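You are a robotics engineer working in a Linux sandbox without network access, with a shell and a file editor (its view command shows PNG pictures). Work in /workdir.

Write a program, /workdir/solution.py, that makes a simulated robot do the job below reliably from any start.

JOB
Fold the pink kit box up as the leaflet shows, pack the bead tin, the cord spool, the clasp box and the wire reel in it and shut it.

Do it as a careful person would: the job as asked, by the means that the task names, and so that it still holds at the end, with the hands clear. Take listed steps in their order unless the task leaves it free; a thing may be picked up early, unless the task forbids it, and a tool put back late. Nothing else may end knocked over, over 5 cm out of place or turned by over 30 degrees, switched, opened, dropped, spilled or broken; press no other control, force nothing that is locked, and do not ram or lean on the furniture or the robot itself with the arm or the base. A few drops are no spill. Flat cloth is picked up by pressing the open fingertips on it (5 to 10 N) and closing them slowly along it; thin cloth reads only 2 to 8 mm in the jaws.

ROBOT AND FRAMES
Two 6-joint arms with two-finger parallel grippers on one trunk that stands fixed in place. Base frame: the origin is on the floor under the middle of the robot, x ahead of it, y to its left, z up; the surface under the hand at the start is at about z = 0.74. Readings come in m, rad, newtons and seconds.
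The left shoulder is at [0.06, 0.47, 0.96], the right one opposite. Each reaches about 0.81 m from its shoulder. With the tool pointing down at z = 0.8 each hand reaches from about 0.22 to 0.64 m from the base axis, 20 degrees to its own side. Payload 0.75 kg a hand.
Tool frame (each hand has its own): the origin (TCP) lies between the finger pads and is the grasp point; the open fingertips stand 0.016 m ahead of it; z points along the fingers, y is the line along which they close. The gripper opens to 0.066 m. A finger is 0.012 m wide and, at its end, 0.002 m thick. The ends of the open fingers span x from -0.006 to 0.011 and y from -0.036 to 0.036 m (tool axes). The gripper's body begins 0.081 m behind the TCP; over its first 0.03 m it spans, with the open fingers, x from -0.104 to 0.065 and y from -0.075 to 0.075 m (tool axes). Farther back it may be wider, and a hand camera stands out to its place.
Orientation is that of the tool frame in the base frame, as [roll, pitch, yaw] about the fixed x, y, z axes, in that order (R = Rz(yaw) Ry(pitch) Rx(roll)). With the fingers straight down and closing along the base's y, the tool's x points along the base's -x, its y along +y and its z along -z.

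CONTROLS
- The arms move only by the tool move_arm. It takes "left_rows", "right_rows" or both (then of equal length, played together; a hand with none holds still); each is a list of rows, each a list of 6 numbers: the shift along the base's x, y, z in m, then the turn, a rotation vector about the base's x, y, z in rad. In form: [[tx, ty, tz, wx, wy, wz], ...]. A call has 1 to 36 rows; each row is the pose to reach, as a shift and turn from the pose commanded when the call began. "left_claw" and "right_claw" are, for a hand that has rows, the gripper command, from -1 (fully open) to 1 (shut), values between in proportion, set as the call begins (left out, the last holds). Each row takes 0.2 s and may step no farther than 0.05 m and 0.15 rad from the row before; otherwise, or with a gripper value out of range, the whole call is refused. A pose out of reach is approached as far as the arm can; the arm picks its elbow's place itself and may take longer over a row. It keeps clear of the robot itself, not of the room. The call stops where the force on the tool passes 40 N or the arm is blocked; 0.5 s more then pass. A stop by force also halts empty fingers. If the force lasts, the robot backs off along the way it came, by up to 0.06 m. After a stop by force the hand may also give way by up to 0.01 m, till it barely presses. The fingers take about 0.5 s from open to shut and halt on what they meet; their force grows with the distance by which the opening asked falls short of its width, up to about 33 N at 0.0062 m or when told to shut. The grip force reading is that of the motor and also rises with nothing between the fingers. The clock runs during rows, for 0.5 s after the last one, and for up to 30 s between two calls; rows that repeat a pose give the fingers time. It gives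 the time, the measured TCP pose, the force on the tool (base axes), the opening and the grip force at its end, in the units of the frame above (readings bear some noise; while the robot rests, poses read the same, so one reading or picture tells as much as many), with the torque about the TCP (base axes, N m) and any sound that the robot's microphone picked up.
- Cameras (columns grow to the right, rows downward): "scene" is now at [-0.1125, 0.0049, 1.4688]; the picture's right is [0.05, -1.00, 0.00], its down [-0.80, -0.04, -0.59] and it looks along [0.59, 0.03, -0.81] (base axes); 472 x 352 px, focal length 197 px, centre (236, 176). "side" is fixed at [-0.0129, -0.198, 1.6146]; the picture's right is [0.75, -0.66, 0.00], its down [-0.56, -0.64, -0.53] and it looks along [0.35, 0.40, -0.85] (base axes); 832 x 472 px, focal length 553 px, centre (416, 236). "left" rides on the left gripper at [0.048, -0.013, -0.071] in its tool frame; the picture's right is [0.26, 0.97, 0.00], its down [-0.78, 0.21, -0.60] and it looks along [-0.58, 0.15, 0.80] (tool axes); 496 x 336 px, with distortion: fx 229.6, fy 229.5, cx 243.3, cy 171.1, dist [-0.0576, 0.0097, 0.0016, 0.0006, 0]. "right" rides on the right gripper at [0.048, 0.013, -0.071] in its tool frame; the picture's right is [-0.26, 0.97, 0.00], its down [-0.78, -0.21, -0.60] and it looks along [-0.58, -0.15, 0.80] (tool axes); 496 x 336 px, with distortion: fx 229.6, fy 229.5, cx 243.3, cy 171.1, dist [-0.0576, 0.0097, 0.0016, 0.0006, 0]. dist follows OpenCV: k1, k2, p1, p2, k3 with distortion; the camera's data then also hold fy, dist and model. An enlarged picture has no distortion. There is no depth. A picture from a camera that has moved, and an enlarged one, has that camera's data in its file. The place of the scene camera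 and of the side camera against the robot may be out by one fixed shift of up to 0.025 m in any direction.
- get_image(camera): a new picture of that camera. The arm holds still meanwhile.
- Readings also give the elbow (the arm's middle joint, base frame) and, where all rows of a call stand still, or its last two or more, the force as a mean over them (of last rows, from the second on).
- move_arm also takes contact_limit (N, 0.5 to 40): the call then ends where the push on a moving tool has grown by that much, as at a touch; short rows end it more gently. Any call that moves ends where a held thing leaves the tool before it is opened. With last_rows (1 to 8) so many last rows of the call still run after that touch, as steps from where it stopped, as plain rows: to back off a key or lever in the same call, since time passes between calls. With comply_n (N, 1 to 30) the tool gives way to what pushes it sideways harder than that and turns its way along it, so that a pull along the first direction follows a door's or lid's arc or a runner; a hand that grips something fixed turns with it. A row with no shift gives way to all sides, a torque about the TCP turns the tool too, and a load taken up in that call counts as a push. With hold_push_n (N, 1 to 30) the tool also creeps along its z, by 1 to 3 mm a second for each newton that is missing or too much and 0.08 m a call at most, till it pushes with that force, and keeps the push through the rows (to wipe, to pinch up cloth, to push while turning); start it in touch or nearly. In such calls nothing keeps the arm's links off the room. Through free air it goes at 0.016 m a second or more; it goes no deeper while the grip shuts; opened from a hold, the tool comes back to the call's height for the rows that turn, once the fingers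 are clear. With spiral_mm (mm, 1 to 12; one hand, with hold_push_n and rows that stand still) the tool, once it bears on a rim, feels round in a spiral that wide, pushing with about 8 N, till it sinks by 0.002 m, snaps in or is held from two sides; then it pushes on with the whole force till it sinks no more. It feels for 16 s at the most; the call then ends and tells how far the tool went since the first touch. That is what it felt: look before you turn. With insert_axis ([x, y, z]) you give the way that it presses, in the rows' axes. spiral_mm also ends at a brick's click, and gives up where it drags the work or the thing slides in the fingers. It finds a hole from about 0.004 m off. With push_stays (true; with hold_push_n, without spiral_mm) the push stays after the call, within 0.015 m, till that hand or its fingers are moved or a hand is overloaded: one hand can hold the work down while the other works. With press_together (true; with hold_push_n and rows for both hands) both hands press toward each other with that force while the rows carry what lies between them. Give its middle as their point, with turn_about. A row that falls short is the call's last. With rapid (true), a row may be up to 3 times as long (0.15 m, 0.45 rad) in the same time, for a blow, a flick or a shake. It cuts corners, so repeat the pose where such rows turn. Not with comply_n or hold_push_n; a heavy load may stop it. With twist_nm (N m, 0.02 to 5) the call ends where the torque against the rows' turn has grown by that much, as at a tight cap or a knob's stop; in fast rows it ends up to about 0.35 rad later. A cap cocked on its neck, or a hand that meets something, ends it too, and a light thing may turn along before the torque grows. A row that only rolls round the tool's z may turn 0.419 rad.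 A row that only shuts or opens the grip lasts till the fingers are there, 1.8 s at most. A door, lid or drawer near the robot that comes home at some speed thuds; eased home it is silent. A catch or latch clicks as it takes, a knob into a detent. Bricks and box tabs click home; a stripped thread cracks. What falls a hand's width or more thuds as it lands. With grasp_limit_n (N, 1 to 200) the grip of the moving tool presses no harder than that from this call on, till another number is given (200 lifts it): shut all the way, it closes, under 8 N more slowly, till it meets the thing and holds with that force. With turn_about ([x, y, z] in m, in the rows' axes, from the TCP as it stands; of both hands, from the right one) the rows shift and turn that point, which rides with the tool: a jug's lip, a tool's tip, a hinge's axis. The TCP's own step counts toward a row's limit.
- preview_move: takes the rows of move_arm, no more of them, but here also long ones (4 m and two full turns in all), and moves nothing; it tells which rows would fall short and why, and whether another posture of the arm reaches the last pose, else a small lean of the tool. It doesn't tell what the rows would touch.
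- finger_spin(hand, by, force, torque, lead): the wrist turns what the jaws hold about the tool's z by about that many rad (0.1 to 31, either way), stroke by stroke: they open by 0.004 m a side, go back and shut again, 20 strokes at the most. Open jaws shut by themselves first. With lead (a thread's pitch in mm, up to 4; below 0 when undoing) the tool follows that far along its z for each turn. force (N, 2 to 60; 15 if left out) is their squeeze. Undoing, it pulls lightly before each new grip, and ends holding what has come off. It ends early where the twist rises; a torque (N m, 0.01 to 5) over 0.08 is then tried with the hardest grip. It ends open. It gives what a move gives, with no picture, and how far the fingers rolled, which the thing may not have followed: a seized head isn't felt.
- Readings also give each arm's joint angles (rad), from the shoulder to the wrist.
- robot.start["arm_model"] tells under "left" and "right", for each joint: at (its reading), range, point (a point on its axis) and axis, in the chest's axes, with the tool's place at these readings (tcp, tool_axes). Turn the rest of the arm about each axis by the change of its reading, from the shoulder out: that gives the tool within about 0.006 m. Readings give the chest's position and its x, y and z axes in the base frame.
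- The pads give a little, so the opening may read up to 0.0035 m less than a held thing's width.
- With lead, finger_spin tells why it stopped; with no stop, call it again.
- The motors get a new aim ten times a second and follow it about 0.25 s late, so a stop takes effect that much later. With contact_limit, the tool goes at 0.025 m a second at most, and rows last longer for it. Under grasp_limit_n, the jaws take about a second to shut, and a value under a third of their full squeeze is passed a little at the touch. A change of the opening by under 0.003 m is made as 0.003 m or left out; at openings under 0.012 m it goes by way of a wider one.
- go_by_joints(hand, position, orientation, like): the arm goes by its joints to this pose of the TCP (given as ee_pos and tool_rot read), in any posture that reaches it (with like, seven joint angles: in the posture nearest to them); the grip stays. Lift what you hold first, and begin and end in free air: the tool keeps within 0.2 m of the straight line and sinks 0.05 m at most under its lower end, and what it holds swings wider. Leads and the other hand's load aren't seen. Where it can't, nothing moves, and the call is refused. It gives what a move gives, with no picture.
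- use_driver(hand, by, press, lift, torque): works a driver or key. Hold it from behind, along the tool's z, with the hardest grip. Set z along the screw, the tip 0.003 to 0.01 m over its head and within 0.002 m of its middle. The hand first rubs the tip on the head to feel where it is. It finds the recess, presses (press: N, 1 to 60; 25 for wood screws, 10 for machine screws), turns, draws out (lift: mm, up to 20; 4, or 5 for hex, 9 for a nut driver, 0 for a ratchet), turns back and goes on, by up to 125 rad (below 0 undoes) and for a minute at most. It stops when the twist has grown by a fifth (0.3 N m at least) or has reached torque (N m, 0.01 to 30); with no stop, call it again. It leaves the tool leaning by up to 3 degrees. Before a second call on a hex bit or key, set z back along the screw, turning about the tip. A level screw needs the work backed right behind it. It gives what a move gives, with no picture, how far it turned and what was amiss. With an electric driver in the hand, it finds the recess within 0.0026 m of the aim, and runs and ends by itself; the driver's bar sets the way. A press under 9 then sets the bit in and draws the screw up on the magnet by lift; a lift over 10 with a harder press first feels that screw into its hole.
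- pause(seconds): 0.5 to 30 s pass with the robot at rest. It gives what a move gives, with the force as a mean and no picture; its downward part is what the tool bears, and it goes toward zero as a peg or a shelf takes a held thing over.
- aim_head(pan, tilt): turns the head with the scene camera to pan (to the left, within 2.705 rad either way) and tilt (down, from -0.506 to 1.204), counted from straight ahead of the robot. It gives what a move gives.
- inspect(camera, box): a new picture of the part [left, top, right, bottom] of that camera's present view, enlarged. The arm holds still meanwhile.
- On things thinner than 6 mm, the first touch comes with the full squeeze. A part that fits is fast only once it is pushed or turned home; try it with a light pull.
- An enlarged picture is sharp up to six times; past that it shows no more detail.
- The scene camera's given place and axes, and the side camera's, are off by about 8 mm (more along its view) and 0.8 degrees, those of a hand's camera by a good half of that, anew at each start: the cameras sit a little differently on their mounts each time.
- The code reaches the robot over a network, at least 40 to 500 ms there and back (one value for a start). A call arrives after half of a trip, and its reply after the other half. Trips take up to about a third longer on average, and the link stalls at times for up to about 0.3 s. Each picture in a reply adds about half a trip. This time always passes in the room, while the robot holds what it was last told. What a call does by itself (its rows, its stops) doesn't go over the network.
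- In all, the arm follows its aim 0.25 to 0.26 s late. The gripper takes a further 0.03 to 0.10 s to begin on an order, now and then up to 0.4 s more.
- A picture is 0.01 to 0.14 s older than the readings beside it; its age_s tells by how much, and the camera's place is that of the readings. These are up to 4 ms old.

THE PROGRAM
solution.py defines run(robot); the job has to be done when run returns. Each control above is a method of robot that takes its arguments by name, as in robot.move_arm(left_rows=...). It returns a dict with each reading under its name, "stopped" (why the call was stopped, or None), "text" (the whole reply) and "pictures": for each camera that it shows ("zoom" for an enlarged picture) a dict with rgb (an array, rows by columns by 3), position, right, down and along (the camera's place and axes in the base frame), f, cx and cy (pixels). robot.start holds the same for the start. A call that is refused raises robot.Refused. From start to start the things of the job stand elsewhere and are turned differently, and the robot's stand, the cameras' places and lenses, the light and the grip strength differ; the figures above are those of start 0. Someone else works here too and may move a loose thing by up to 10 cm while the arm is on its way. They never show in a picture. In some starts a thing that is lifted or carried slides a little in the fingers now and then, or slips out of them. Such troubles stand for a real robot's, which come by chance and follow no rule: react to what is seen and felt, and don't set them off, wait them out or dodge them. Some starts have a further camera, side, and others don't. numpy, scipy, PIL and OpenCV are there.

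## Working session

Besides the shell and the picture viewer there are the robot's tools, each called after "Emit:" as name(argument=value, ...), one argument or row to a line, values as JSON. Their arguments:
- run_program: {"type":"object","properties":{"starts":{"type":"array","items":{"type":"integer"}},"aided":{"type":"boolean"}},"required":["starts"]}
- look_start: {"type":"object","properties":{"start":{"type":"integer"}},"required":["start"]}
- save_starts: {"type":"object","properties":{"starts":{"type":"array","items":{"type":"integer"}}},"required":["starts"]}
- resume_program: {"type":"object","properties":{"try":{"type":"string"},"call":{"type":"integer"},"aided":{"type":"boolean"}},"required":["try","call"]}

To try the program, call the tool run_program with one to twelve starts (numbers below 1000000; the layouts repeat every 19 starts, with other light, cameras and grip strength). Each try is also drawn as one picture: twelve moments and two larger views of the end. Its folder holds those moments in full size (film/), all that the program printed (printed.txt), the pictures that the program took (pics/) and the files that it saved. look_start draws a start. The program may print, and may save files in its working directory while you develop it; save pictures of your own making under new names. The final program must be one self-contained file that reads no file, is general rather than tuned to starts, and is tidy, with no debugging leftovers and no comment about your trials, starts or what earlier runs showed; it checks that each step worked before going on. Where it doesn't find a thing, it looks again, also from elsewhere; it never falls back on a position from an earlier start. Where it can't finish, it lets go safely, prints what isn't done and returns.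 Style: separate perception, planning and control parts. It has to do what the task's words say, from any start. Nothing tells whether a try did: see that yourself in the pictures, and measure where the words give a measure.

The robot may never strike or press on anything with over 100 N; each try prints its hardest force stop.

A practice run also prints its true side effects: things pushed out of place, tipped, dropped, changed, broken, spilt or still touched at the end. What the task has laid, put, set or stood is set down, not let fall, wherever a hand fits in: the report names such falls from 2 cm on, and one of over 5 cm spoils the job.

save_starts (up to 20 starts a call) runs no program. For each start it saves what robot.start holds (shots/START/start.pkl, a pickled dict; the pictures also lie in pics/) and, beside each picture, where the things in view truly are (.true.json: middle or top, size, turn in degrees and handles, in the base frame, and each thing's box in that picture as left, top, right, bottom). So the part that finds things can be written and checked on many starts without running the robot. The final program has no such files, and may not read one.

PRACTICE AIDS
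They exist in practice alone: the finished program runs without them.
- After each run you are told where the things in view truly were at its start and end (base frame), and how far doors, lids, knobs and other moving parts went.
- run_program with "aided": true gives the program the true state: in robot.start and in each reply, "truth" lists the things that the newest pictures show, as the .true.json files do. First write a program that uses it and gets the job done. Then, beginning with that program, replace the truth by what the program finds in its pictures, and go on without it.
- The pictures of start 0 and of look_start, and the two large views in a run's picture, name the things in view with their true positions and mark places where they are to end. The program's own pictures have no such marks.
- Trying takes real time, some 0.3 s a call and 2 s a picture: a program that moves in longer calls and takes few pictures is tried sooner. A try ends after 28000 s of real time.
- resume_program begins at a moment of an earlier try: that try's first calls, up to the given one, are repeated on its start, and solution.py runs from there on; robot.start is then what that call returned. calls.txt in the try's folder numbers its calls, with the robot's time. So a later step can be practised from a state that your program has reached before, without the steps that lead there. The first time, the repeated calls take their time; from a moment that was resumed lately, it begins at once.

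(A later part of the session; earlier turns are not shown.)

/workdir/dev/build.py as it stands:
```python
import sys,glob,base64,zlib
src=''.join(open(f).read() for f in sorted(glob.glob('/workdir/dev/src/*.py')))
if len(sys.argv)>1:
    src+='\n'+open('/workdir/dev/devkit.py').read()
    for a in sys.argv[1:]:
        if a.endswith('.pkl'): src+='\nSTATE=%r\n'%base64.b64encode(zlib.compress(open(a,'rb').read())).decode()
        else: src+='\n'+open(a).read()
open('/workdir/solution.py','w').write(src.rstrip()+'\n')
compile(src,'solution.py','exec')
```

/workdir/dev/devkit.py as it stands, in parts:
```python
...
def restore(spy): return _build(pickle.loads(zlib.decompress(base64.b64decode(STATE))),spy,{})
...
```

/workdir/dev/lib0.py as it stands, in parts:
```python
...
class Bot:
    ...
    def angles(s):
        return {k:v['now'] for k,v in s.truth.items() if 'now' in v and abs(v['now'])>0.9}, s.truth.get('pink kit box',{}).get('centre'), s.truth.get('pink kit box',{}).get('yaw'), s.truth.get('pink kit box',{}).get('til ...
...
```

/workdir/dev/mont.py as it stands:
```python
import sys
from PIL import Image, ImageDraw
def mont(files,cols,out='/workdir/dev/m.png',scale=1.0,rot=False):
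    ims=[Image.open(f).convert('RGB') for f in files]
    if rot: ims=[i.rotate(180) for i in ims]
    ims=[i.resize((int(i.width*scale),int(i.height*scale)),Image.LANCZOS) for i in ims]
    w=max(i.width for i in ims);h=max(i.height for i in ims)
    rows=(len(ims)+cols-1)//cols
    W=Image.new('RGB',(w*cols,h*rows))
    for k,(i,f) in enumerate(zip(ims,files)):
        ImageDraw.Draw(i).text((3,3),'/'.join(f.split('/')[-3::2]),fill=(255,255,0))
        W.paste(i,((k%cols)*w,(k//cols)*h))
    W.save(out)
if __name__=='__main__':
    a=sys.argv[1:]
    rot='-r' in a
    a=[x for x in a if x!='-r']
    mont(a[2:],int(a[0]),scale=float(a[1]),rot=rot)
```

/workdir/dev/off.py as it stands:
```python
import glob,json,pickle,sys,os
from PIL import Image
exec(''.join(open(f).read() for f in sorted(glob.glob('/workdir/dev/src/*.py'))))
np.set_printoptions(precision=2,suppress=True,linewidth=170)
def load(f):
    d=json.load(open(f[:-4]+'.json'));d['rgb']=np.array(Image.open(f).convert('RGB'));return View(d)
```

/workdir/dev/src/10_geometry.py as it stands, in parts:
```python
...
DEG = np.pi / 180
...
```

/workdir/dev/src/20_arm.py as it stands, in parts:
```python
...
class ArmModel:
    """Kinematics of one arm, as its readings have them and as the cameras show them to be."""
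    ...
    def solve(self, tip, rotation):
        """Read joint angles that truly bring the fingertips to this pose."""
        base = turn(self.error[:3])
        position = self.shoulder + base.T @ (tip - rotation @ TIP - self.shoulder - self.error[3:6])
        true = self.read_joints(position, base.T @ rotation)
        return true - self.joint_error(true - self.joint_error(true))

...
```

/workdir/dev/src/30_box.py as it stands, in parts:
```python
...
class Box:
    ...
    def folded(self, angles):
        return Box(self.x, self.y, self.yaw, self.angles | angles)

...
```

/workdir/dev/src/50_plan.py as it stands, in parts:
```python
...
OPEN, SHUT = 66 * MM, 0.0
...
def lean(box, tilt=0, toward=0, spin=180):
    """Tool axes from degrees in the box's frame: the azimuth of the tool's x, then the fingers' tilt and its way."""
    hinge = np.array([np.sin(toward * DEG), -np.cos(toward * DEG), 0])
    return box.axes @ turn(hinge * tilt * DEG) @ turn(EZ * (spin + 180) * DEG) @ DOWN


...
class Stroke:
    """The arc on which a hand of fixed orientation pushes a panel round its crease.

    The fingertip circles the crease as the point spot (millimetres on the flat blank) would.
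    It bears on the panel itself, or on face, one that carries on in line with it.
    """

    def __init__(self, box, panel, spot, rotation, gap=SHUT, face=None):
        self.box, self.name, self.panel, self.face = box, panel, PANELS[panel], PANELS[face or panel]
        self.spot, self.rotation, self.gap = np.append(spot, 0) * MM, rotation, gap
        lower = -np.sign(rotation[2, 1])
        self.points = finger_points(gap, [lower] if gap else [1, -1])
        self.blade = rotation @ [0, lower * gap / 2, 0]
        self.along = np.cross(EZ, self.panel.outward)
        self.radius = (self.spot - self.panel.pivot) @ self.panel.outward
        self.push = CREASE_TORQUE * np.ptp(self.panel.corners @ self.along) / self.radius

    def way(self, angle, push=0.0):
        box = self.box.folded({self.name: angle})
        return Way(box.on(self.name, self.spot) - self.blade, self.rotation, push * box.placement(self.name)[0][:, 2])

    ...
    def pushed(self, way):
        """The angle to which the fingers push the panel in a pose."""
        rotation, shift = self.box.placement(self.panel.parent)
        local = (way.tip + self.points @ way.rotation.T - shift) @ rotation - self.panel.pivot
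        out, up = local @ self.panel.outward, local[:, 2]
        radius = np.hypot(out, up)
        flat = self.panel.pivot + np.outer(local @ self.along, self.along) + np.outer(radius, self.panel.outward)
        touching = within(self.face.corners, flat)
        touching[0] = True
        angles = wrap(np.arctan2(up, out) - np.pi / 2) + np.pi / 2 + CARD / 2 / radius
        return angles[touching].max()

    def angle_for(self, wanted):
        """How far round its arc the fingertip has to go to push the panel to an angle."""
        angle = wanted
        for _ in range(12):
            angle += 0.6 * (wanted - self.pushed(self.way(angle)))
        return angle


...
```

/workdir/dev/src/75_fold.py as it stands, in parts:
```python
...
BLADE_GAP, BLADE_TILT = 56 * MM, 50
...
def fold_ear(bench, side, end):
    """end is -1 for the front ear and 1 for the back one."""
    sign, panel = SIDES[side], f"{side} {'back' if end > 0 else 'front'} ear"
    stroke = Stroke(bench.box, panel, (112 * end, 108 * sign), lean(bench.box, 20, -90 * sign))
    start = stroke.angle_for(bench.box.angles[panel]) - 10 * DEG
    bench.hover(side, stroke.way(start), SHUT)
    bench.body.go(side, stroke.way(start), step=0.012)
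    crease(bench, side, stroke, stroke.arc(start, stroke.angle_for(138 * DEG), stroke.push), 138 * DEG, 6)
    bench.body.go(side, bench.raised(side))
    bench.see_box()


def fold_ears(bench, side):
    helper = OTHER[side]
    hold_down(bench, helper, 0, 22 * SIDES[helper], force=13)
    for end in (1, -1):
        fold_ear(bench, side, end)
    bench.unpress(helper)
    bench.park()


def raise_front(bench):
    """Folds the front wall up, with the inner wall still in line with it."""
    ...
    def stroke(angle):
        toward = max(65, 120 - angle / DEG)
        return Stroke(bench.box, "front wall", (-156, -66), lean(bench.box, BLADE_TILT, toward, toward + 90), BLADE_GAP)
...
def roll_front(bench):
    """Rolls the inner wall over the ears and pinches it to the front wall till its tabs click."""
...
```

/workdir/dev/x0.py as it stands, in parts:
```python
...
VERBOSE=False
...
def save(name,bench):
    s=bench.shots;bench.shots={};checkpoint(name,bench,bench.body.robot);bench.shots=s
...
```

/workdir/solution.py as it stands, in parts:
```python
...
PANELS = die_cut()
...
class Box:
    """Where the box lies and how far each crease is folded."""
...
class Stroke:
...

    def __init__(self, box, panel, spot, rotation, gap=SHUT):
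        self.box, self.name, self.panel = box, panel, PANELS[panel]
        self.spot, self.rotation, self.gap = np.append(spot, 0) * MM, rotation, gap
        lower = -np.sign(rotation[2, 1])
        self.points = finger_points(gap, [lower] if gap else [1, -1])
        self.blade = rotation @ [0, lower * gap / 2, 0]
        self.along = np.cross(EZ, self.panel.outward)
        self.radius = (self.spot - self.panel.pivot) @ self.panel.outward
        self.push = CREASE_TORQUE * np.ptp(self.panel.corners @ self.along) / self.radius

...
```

View /workdir/dev/m.png

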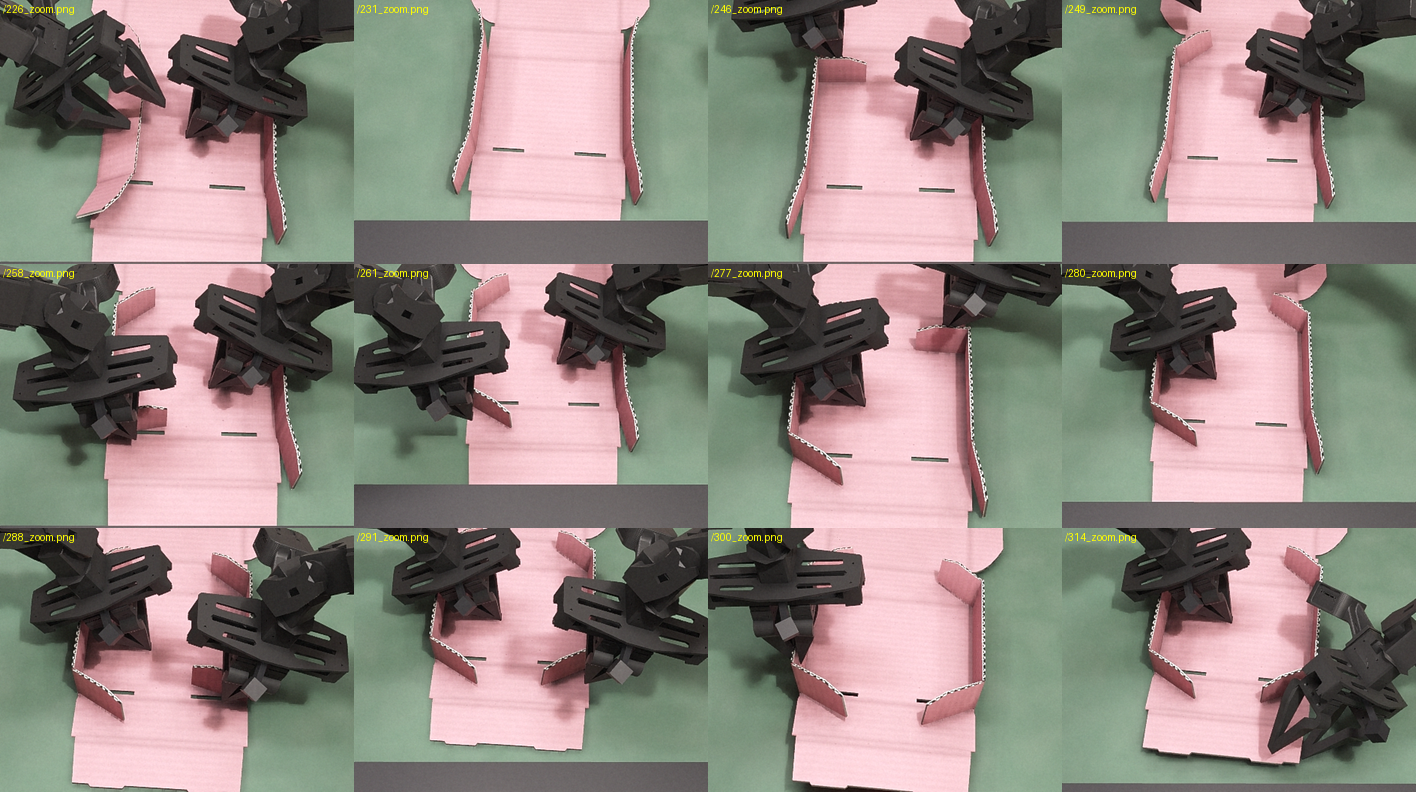

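```bash
cd /workdir; python3 - <<'E'
p='dev/src/75_fold.py';s=open(p).read()
s=s.replace('''    stroke = Stroke(bench.box, panel, (112 * end, 108 * sign), lean(bench.box, 20, -90 * sign))
    start = stroke.angle_for(bench.box.angles[panel]) - 10 * DEG
''','''    box = bench.box.folded({side + " side": bench.box.angles[side + " side"] - 11 * DEG})
    rotation = lean(box, 20, -125 * sign) if end > 0 else lean(box, 25, -45 * sign)
    stroke = Stroke(box, panel, (111 * end, 110 * sign), rotation)
    start = stroke.angle_for(box.angles[panel]) - 3 * DEG
''')
s=s.replace("toward = max(65, 120 - angle / DEG)","toward = max(92, 115 - angle / DEG)").replace("force=13)","force=18)")
open(p,'w').write(s)
p='dev/src/50_plan.py';s=open(p).read()
s=s.replace('''    It bears on the panel itself, or on face, one that carries on in line with it.
''','').replace("gap=SHUT, face=None):","gap=SHUT):").replace("self.box, self.name, self.panel, self.face = box, panel, PANELS[panel], PANELS[face or panel]","self.box, self.name, self.panel = box, panel, PANELS[panel]").replace("self.face.corners","self.panel.corners")
open(p,'w').write(s)
E
cat > dev/x.py <<'E'
def main(robot):
    global VERBOSE
    bench=restore(robot)
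    fold_ears(bench,'left')
    assert bench.box.angles['left back ear']>1.1 and bench.box.angles['left front ear']>1.1
    fold_ears(bench,'right');save('ears',bench)
    raise_front(bench);save('front',bench)
    roll_front(bench);save('tray',bench)
E
cat > /tmp/a.py <<'E'
exec(open('/workdir/dev/off.py').read())
m=ArmModel('right',[0.06,-0.47,0.96])
for b in(Box(.37,0,-.1),Box(.40,0.02,-.1),Box(.385,0,0)):
  for a in(0,25,50,70,88):
    t=max(92,115-a);y=Stroke(b,"front wall",(-156,-66),lean(b,50,t,t+90),BLADE_GAP).way(a*DEG);print(a,m.solve(*y[:2]))
E
python3 /tmp/a.py; python3 dev/build.py dev/x0.py dev/x.py runs/032_start7/ck_sides.pkl
cat > dev/show.sh <<'E'
#!/bin/bash
# show.sh [cols scale pattern]: last run's log and a montage of its zooms
d=$(ls -dt /workdir/runs/*/ | head -1); [ -n "$RUN" ] && d=/workdir/runs/$RUN/
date; echo $d; sed 's/array//g; s/  */ /g; s/[(),]//g' $d/out.txt | cut -c1-250
python3 /workdir/dev/mont.py ${1:-3} ${2:-1.0} $(ls $d/pics/*_zoom.png | ${3:-cat})
E
```

```text
0 [ 0.95  0.6   2.11  1.78  0.69 -1.  ]
25 [ 1.07  0.43  2.26  2.39  0.49 -1.17]
50 [ 1.    0.35  2.23  2.12  0.45 -0.94]
70 [ 0.94  0.34  2.18  1.9   0.45 -0.76]
88 [ 0.87  0.35  2.12  1.75  0.48 -0.65]
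0 [ 0.92  0.65  1.97  1.64  0.7  -0.87]
25 [ 1.02  0.49  2.13  2.21  0.46 -1.02]
50 [ 0.96  0.42  2.09  1.94  0.44 -0.78]
70 [ 0.9   0.41  2.04  1.74  0.46 -0.6 ]
88 [ 0.84  0.43  1.98  1.6   0.49 -0.5 ]
0 [ 0.86  0.62  2.05  1.56  0.77 -0.94]
25 [ 0.95  0.44  2.24  2.07  0.56 -1.03]
50 [ 0.89  0.38  2.19  1.83  0.55 -0.81]
70 [ 0.83  0.37  2.12  1.65  0.57 -0.65]
88 [ 0.78  0.39  2.04  1.53  0.6  -0.56]
```

```bash
cd /workdir && ls dev dev/src && wc -l dev/src/* dev/*.py && cat dev/x.py
```

```text
dev:
006_start12.pkl
006_start4.pkl
build.py
cal1.py
devkit.py
e1.py
e2.py
e3.py
flat.py
geo.py
kin.py
lib0.py
m.png
mont.py
off.py
servo.py
servo2.py
servo3.py
show.sh
src
summ.py
v1.py
v2.py
x.py
x0.py
x0_old.py

dev/src:
10_geometry.py
20_arm.py
30_box.py
40_see.py
50_plan.py
60_control.py
70_job.py
75_fold.py
   65 dev/src/10_geometry.py
  101 dev/src/20_arm.py
   90 dev/src/30_box.py
  180 dev/src/40_see.py
  159 dev/src/50_plan.py
  163 dev/src/60_control.py
  151 dev/src/70_job.py
  162 dev/src/75_fold.py
    9 dev/build.py
   42 dev/cal1.py
   44 dev/devkit.py
   18 dev/e1.py
   27 dev/e2.py
   25 dev/e3.py
   90 dev/flat.py
   17 dev/geo.py
   38 dev/kin.py
   87 dev/lib0.py
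   18 dev/mont.py
    6 dev/off.py
   18 dev/servo.py
   20 dev/servo2.py
   10 dev/servo3.py
    9 dev/summ.py
   19 dev/v1.py
   20 dev/v2.py
    8 dev/x.py
   91 dev/x0.py
   61 dev/x0_old.py
 1748 total
def main(robot):
    global VERBOSE
    bench=restore(robot)
    fold_ears(bench,'left')
    assert bench.box.angles['left back ear']>1.1 and bench.box.angles['left front ear']>1.1
    fold_ears(bench,'right');save('ears',bench)
    raise_front(bench);save('front',bench)
    roll_front(bench);save('tray',bench)
```

Emit:
resume_program(
  try="032_start7",
  call=193,
  aided=true,
)

```text
start 7: the program ran to its end; ended at 466 s after 46 calls; force stops 0; side effects: kit board was pushed out of place; kit box is still touched; picture: runs/033_start7/film.png
truly, at the start (base frame, m): pink kit box middle [0.348, 0.189, 0.741], turned -125.0 degrees; bead tin middle [0.381, -0.132, 0.759], turned -5.0 degrees; pink kit box inside top [0.349, 0.188, 0.743], turned -125.0 degrees; cord spool middle [0.302, -0.125, 0.759], turned -5.0 degrees; clasp box middle [0.294, -0.204, 0.759], turned -5.0 degrees; wire reel middle [0.374, -0.212, 0.758], turned -5.0 degrees; pink kit box right side middle [0.284, 0.099, 0.741], turned to 0.0 degrees (shut 90.0, open 0.0); pink kit box right back ear middle [0.361, 0.044, 0.741], turned to 0.0 degrees (shut 90.0, open 0.0); pink kit box back wall middle [0.425, 0.134, 0.741], turned to -0.0 degrees (shut 90.0, open 0.0); goods board middle [0.338, -0.168, 0.745], turned -5.0 degrees; pink kit box right front ear middle [0.204, 0.155, 0.741], turned to -0.0 degrees (shut 90.0, open 0.0); pink kit box front wall middle [0.27, 0.244, 0.741], turned to -0.0 degrees (shut 90.0, open 0.0); pink kit box right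 lid wing middle [0.443, -0.002, 0.741], turned to 0.0 degrees (shut 90.0, open 0.0); pink kit box wall top middle [0.248, 0.259, 0.741], turned to -0.0 degrees (shut 90.0, open 0.0); pink kit box lid middle [0.499, 0.081, 0.741], turned to 0.0 degrees (shut 90.0, open 0.0); pink kit box left side middle [0.411, 0.278, 0.741], turned to 0.0 degrees (shut 90.0, open 0.0)
truly, at the end (base frame, m): pink kit box middle [0.369, 0.004, 0.741], turned -94.0 degrees; bead tin middle [0.367, -0.331, 0.759], turned -5.0 degrees; pink kit box inside top [0.371, 0.004, 0.743], turned -94.0 degrees; cord spool middle [0.287, -0.324, 0.759], turned -5.0 degrees; clasp box middle [0.28, -0.404, 0.759], turned -5.0 degrees; wire reel middle [0.36, -0.41, 0.758], turned -5.0 degrees; pink kit box right front ear middle [0.267, -0.085, 0.764], turned to -11.8 degrees (shut 90.0, open 0.0); pink kit box left side middle [0.375, 0.093, 0.765], turned to 84.6 degrees (shut 90.0, open 0.0); pink kit box left back ear middle [0.444, 0.062, 0.767], turned to 84.1 degrees (shut 90.0, open 0.0); pink kit box left front ear middle [0.304, 0.068, 0.768], turned to 87.6 degrees (shut 90.0, open 0.0); pink kit box back wall middle [0.464, -0.002, 0.741], turned to 0.0 degrees (shut 90.0, open 0.0); pink kit box front wall middle [0.274, 0.01, 0.742], turned to 0.0 degrees (shut 90.0, open 0.0); pink kit box right side middle [0.364, -0.085, 0.765], turned to 83.7 degrees (shut 90.0, open 0.0); pink kit box right back ear middle [0.434, -0.063, 0.768], turned to 89.2 degrees (shut 90.0, open 0.0); pink kit box wall top middle [0.247, 0.012, 0.742], turned to -0.0 degrees (shut 90.0, open 0.0); pink kit box inner wall middle [0.221, 0.013, 0.742], turned to -0.0 degrees (shut 90.0, open 0.0)
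truly, parts that move: pink kit box right side turns from 90 (shut) to 0 (open) degrees: 0 at the start, 0 to 145.8 on the way, 83.7 at the end; pink kit box right back ear turns from 90 (shut) to 0 (open) degrees: 0 at the start, -26.9 to 151.8 on the way, 89.2 at the end; pink kit box back wall turns from 90 (shut) to 0 (open) degrees: -0 at the start, -0.7 to 1.3 on the way, 0 at the end; pink kit box right front ear turns from 90 (shut) to 0 (open) degrees: -0 at the start, -26.9 to 0.1 on the way, -11.8 at the end; pink kit box front wall turns from 90 (shut) to 0 (open) degrees: -0 at the start, -0 to 0.1 on the way, 0 at the end; pink kit box right lid wing turns from 90 (shut) to 0 (open) degrees: 0 at the start, 0 to 0.4 on the way, 0.3 at the end; pink kit box wall top turns from 90 (shut) to 0 (open) degrees: -0 at the start, -0 to -0 on the way, -0 at the end; pink kit box lid turns from 90 (shut) to 0 (open) degrees: 0 at the start, 0 to 0 on the way, -0 at the end
EXC
```

```bash
cd /workdir && dev/show.sh 4 0.75 "tail -n 40"; cat dev/show.sh; cat dev/src/10_geometry.py dev/src/20_arm.py dev/src/30_box.py
```

```text
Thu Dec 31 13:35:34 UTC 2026
/workdir/runs/033_start7/
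left back ear 3 N 137 [206 t399] lbe=144 lfe=-12 ls=90 rbe=-12 rfe=-12 rs=83 [0.37 0.004 0.741] -4.0 tilt 0 'l' [43.  55.7 36.3] [ 2.2 -0.4 0.5] 0.0 'r' [ -1.4 -21.7 2.2] [ 1.2 0.3 15.8] 0.0
box [209 t404] lbe=84 ls=82 rbe=-12 rfe=-12 rs=83 [0.37 0.004 0.741] -4.0 tilt 0
 !! uneasy left [-1.06 0.23 2.22 0.35 0.3 -1.28] 1 of 6 call 211
 !! uneasy left [-1.06 0.33 2.23 0.56 0.19 -1.5] 5 of 5 call 212
 !! uneasy left [-1.13 0.42 2.12 0.62 0.23 -1.61] 12 of 20 call 213
left front ear 1 N 140 [215 t420] lbe=84 lfe=149 ls=92 rbe=-12 rfe=-12 rs=83 [0.37 0.004 0.741] -4.0 tilt 0 'l' [-44.6 59.2 35.5] [-3.2 1.9 2.4] 0.0 'r' [ -1.4 -21.5 2.2] [-0.  0.1 15.4] 0.0
 !! uneasy left [-1.12 0.45 2.03 0.48 0.28 -1.47] 3 of 12 call 216
box [218 t425] lbe=84 lfe=88 ls=85 rbe=-12 rfe=-12 rs=83 [0.37 0.004 0.741] -4.0 tilt 0
right back ear 3 N 140 [233 t456] lbe=84 lfe=88 ls=85 rbe=152 rfe=-12 rs=92 [0.369 0.004 0.741] -4.0 tilt 0 'l' [-0.2 21.3 3.5] [ 4.1 -2.9 14. ] 0.0 'r' [ 44.3 -59.7 35.2] [ 5.7 4.3 -0.4] 0.0
box [236 t461] lbe=84 lfe=88 ls=85 rbe=89 rs=84 [0.369 0.004 0.741] -4.0 tilt 0
 !! clearance 7 right cube deck call 239
 !! uneasy right [1.15 0.39 2.18 -0.82 0.24 1.98] 4 of 5 call 239
 >> 239 right hand out of reach approached as far as the arm can: row 5 row 5: the arm would meet the robot's body; short by 0.01 m and 0.0 rad
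Traceback most recent call last:
 File "solution.py" line 1115 in run
 try: mainSpyrobot
 ~~~~^^^^^^^^^^^^
 File "solution.py" line 1215 in main
 fold_earsbench'right';save'ears'bench
 ~~~~~~~~~^^^^^^^^^^^^^^^
 File "solution.py" line 1023 in fold_ears
 fold_earbench side end
 ~~~~~~~~^^^^^^^^^^^^^^^^^^
 File "solution.py" line 1013 in fold_ear
 bench.body.goside stroke.waystart step=0.012
 ~~~~~~~~~~~~~^^^^^^^^^^^^^^^^^^^^^^^^^^^^^^^^^^^^^
 File "solution.py" line 705 in go
 self.follow{side: self.routeside ways step} {side: gap} **options
 ~~~~~~~~~~~^^^^^^^^^^^^^^^^^^^^^^^^^^^^^^^^^^^^^^^^^^^^^^^^^^^^^^^^^^^^^^
 File "solution.py" line 1173 in follow
 _followselfpathsgaps**o
 ~~~~~~~^^^^^^^^^^^^^^^^^^^^^
 File "solution.py" line 697 in follow
 raise Failedf"a move was cut short: {reply['stopped'] or 'out of reach'}"
<run_path>.Failed: a move was cut short: out of reach

#!/bin/bash
# show.sh [cols scale pattern]: last run's log and a montage of its zooms
d=$(ls -dt /workdir/runs/*/ | head -1); [ -n "$RUN" ] && d=/workdir/runs/$RUN/
date; echo $d; sed 's/array//g; s/  */ /g; s/[(),]//g' $d/out.txt | cut -c1-250
python3 /workdir/dev/mont.py ${1:-3} ${2:-1.0} $(ls $d/pics/*_zoom.png | ${3:-cat})
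"""Folds the pink kit box, packs the four goods in it and shuts it.

Parts: geometry, the arm's model, the box's model, perception, planning, control and the job.
Lengths are in metres and angles in radians unless a name or a comment says otherwise.
"""
import itertools
from collections import namedtuple

import cv2
import numpy as np
from scipy.ndimage import map_coordinates
from scipy.optimize import least_squares
from scipy.spatial import cKDTree
from scipy.spatial.transform import Rotation

# ======================================================================== geometry

MM = 0.001
DEG = np.pi / 180
EX, EY, EZ = np.eye(3)
TABLE = 0.74
SIDES = {"left": 1, "right": -1}
OTHER = {"left": "right", "right": "left"}


class Failed(Exception):
    """A step did not work."""


def unit(v):
    v = np.asarray(v, float)
    return v / np.linalg.norm(v)


def turn(vector):
    """Rotation matrix of a rotation vector."""
    return cv2.Rodrigues(np.asarray(vector, float))[0]


def turn_vector(matrix):
    return Rotation.from_matrix(matrix).as_rotvec()


def wrap(angle):
    return (angle + np.pi) % (2 * np.pi) - np.pi


def tool_frame(z, x):
    """Tool axes with the fingers along z and the tool's x as near as may be to x."""
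    z = unit(z)
    x = unit(np.asarray(x, float) - z * np.dot(x, z))
    return np.column_stack([x, np.cross(z, x), z])


def within(corners, points):
    """Which points lie in a convex polygon, going by x and y."""
    edges = np.roll(corners, -1, 0) - corners
    off = points[:, None] - corners
    sides = edges[:, 0] * off[..., 1] - edges[:, 1] * off[..., 0]
    return (sides >= 0).all(1) | (sides <= 0).all(1)


DOWN = tool_frame(-EZ, -EX)


# ======================================================================== the arm's model

UPPER_ARM, UPPER_ARM_BEND, FOREARM, HAND = 0.30585, 0.196, 0.30, 0.1997
TIP = np.array([0.003, 0.0, 0.0165])
WRIST_TO_TOOL = np.array([[0, 0, 1.0], [0, 1, 0], [-1, 0, 0]])
STIFFNESS = np.array([80.0, 380.0, 380.0, 65.0, 120.0, 11.0])
SAG = np.array([0.0, 2.85, 2.65, 15.5, 10.0, 20.0]) * 1e-3
PLAY = np.array([5.7, 3.3, 8.2, 2.9, 1.7, 5.8]) * 1e-3
PLAY_PER_LOAD = np.array([0.0, 1.33, 0.0, 0.0, 0.0, 0.0]) * 1e-3
USUAL_JOINTS = np.array([0.0, 0.6, 1.3, 0.0, 1.0, 0.0])

# How far an arm may differ from its readings: the turn and shift of its base and of its camera,
# and for each joint an offset, a flex under load and an error of scale.
ERROR_SPREAD = np.concatenate([[0.005, 0.005, 0.015], [0.012, 0.012, 0.005], [0.012] * 3, [0.004] * 3,
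                               [0.02, 0.02, 0.02, 0.04, 0.04, 0.02],
                               [1e-4, 0.002, 0.004, 0.005, 0.005, 1e-4], [0.008] * 3 + [0.002] * 3])


class ArmModel:
    """Kinematics of one arm, as its readings have them and as the cameras show them to be."""

    def __init__(self, side, shoulder):
        self.side = side
        self.shoulder = np.asarray(shoulder, float)
        self.error = np.zeros(len(ERROR_SPREAD))

    def chain(self, q):
        """A point on each joint's axis, the axes, and the TCP's place and orientation."""
        waist = turn(EZ * q[0])
        lean = q[1] + UPPER_ARM_BEND
        elbow = self.shoulder + waist @ [UPPER_ARM * np.sin(lean), 0, UPPER_ARM * np.cos(lean)]
        forearm = waist @ turn(EY * (q[1] + q[2] - np.pi / 2)) @ turn(EX * q[3])
        wrist = elbow + FOREARM * forearm[:, 0]
        hand = forearm @ turn(EY * q[4]) @ turn(EX * q[5])
        points = np.array([self.shoulder, self.shoulder, elbow, wrist, wrist, wrist])
        axes = np.array([EZ, waist[:, 1], waist[:, 1], forearm[:, 0], forearm[:, 1], hand[:, 0]])
        return points, axes, wrist + HAND * hand[:, 0], hand @ WRIST_TO_TOOL

    def read_pose(self, q):
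        return self.chain(q)[2:]

    def read_joints(self, position, rotation):
        """Joint angles of a read TCP pose; beyond reach the arm comes out straight."""
        wrist = position - HAND * rotation[:, 2] - self.shoulder
        span = min(np.linalg.norm(wrist), UPPER_ARM + FOREARM - 1e-6)
        waist = np.arctan2(wrist[1], wrist[0])
        at_shoulder = np.arccos((UPPER_ARM ** 2 + span ** 2 - FOREARM ** 2) / (2 * UPPER_ARM * span))
        at_elbow = np.arccos((UPPER_ARM ** 2 + FOREARM ** 2 - span ** 2) / (2 * UPPER_ARM * FOREARM))
        shoulder = np.arctan2(np.hypot(*wrist[:2]), wrist[2]) - at_shoulder - UPPER_ARM_BEND
        elbow = np.pi - at_elbow + UPPER_ARM_BEND
        m = (turn(EZ * waist) @ turn(EY * (shoulder + elbow - np.pi / 2))).T @ rotation @ WRIST_TO_TOOL.T
        return np.array([waist, shoulder, elbow, np.arctan2(m[1, 0], -m[2, 0]),
                         np.arccos(np.clip(m[0, 0], -1, 1)), np.arctan2(m[0, 1], m[0, 2])])

    def load(self, q):
        """Torque of the arm's own weight about each joint."""
        points, axes, _, rotation = self.chain(q)
        shoulder, elbow, wrist = points[1:4]
        torque = np.zeros(6)
        for joints, mass, centre in ((2, 0.8, shoulder + 0.68 * (elbow - shoulder)),
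                                     (3, 0.74, elbow + 0.6 * (wrist - elbow)),
                                     (6, 0.75, wrist + rotation @ [-0.01, 0, 0.085])):
            lever = centre - points[:joints]
            torque[:joints] += 9.81 * mass * (lever[:, 0] * axes[:joints, 1] - lever[:, 1] * axes[:joints, 0])
        return torque

    def tip_jacobian(self, q):
        points, axes, position, rotation = self.chain(q)
        return np.cross(axes, position + rotation @ TIP - points).T

    def joint_error(self, q):
        usual = USUAL_JOINTS - [0.8 * SIDES[self.side], 0, 0, 0, 0, 0]
        return self.error[12:18] + self.error[18:24] * self.load(q) + self.error[24:30] * (q - usual)

    def tip_pose(self, q):
        """True place of the shut fingertips and true tool axes at the read joint angles."""
        position, rotation = self.read_pose(q + self.joint_error(q))
        base = turn(self.error[:3])
        return self.shoulder + self.error[3:6] + base @ (position + rotation @ TIP - self.shoulder), base @ rotation

    def solve(self, tip, rotation):
        """Read joint angles that truly bring the fingertips to this pose."""
        base = turn(self.error[:3])
        position = self.shoulder + base.T @ (tip - rotation @ TIP - self.shoulder - self.error[3:6])
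        true = self.read_joints(position, base.T @ rotation)
        return true - self.joint_error(true - self.joint_error(true))

    def camera_pose(self, q, mount):
        """True axes and place of the hand's camera; mount holds the given ones in the tool frame."""
        tip, rotation = self.tip_pose(q)
        return rotation @ mount[0] @ turn(self.error[6:9]), tip + rotation @ (mount[1] + self.error[9:12] - TIP)


def finger_points(gap, fingers):
    """Points on the fingers' edges, in tool axes from the shut tip; fingers holds their signs along y."""
    back, across, out = np.meshgrid(np.arange(0, 50.0), np.linspace(0, 1, 5), [0, 1], indexing="ij")
    x = (across - 1) * (5.5 + 0.364 * back) + across * (5.5 + 0.213 * back)
    y = gap / MM / 2 + np.where(out, 1.8 + 0.456 * back, 0.105 * back)
    return MM * np.vstack([np.column_stack([x.ravel(), sign * y.ravel(), -back.ravel()]) for sign in fingers])


# ======================================================================== the box's model
# The box's frame lies in the middle of its floor, half way up the card: x to the lid, y to the left.

CARD = 2.8 * MM
FLOOR = TABLE + CARD
BOARD_HALF, BOARD_TOP = 75 * MM, TABLE + 10 * MM
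Place = namedtuple("Place", "xy yaw")
Panel = namedtuple("Panel", "parent pivot outward corners")


def both_halves(half):
    return half + [(x, -y) for x, y in reversed(half)]


def die_cut():
    """The panels of the blank, parents first, from their flat outlines in millimetres."""
    cut = {"floor": (None, (0, 0), (1, 0), both_halves([(-71.6, 86.5), (71.6, 86.5)])),
           "front wall": ("floor", (-71.6, 0), (-1, 0), both_halves([(-118.7, 88.2), (-71.6, 88.2)])),
           "wall top": ("front wall", (-118.7, 0), (-1, 0), both_halves([(-125.2, 84), (-118.7, 84.2)])),
           "inner wall": ("wall top", (-125.2, 0), (-1, 0), both_halves([(-172.2, 81.2), (-125.2, 84)])),
           "back wall": ("floor", (71.6, 0), (1, 0), both_halves([(71.6, 86.5), (118.4, 86.5)])),
           "lid": ("back wall", (118.4, 0), (1, 0), both_halves([(118.4, 82.8), (251.5, 82.8)])),
           "lid flap": ("lid", (251.5, 0), (1, 0), both_halves([(251.5, 77.8), (291.6, 65.4)]))}
    for side, s in SIDES.items():
        for name, parent, pivot, outward, corners in (
                ("side", "floor", (0, 86.5), (0, 1), [(-69.4, 86.5), (-69.4, 133.6), (69.4, 133.6), (69.4, 86.5)]),
                ("front ear", side + " side", (-68.1, 111), (-1, 0),
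                 [(-129.3, 90.1), (-129.3, 122.2), (-109.2, 132), (-68.1, 132), (-68.1, 90.1)]),
                ("back ear", side + " side", (68.1, 111), (1, 0),
                 [(68.1, 90), (68.1, 132), (104.2, 132), (123.4, 122), (123.4, 90)]),
                ("lid wing", "lid", (185, 82.2), (0, 1),
                 [(126.1, 82.2), (127.7, 90), (133, 98), (142, 106), (153, 113), (168.4, 121), (231.1, 121),
                  (246.3, 82.2)])):
            cut[f"{side} {name}"] = (parent, (pivot[0], s * pivot[1]), (outward[0], s * outward[1]),
                                     [(x, s * y) for x, y in corners][::s])
    return {name: Panel(parent, np.append(pivot, 0) * MM, np.append(outward, 0.0),
                        np.pad(np.array(corners, float), ((0, 0), (0, 1))) * MM)
            for name, (parent, pivot, outward, corners) in cut.items()}


PANELS = die_cut()
OUTLINE = MM * np.array(both_halves([
    (-172.2, 30.3), (-175.2, 32), (-175.2, 63.5), (-172.2, 65), (-172.2, 81.2), (-120.3, 84.2), (-120.3, 90.1),
    (-129.3, 90.1), (-129.3, 122.2), (-109.2, 132), (-69.4, 132), (-69.4, 133.6), (69.4, 133.6), (69.4, 132),
    (104.2, 132), (123.4, 122), (123.4, 90), (120.1, 90), (120.1, 82.8), (126.1, 82.8), (127.7, 90), (133, 98),
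    (142, 106), (153, 113), (168.4, 121), (231.1, 121), (246.1, 82.8), (253.1, 82.8), (253.1, 77.3),
    (291.6, 65.4)]))


class Box:
    """Where the box lies and how far each crease is folded."""

    def __init__(self, x, y, yaw, angles=None):
        self.x, self.y, self.yaw = x, y, yaw
        self.angles = {name: 0.0 for name in PANELS} | dict(angles or {})
        self.axes = turn(EZ * yaw)
        self.origin = np.array([x, y, TABLE + CARD / 2])
        self.placed = {"floor": (self.axes, self.origin)}

    def folded(self, angles):
        return Box(self.x, self.y, self.yaw, self.angles | angles)

    def placement(self, name):
        """Rotation and shift that carry a panel from its flat place to its place in the room."""
        if name not in self.placed:
            panel = PANELS[name]
            rotation, shift = self.placement(panel.parent)
            fold = turn(np.array([panel.outward[1], -panel.outward[0], 0]) * self.angles[name])
            self.placed[name] = rotation @ fold, shift + rotation @ (panel.pivot - fold @ panel.pivot)
        return self.placed[name]

    def on(self, name, flat):
        """Place in the room of points of a panel, given in the flat blank's frame."""
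        rotation, shift = self.placement(name)
        return np.asarray(flat) @ rotation.T + shift

    def at(self, x, y, height):
        """Place in the room of a point given in millimetres, its height counted from the table."""
        return self.origin + self.axes @ [x * MM, y * MM, height * MM - CARD / 2]

    def local(self, point):
        """The reverse of at."""
        return ((point - self.origin) @ self.axes + EZ * CARD / 2) / MM

    def distance(self, other):
        """How far the flat blank's corners lie at most from those of another."""
        flat = np.pad(OUTLINE, ((0, 0), (0, 1)))
        return np.linalg.norm(self.on("floor", flat) - other.on("floor", flat), axis=1).max()
```

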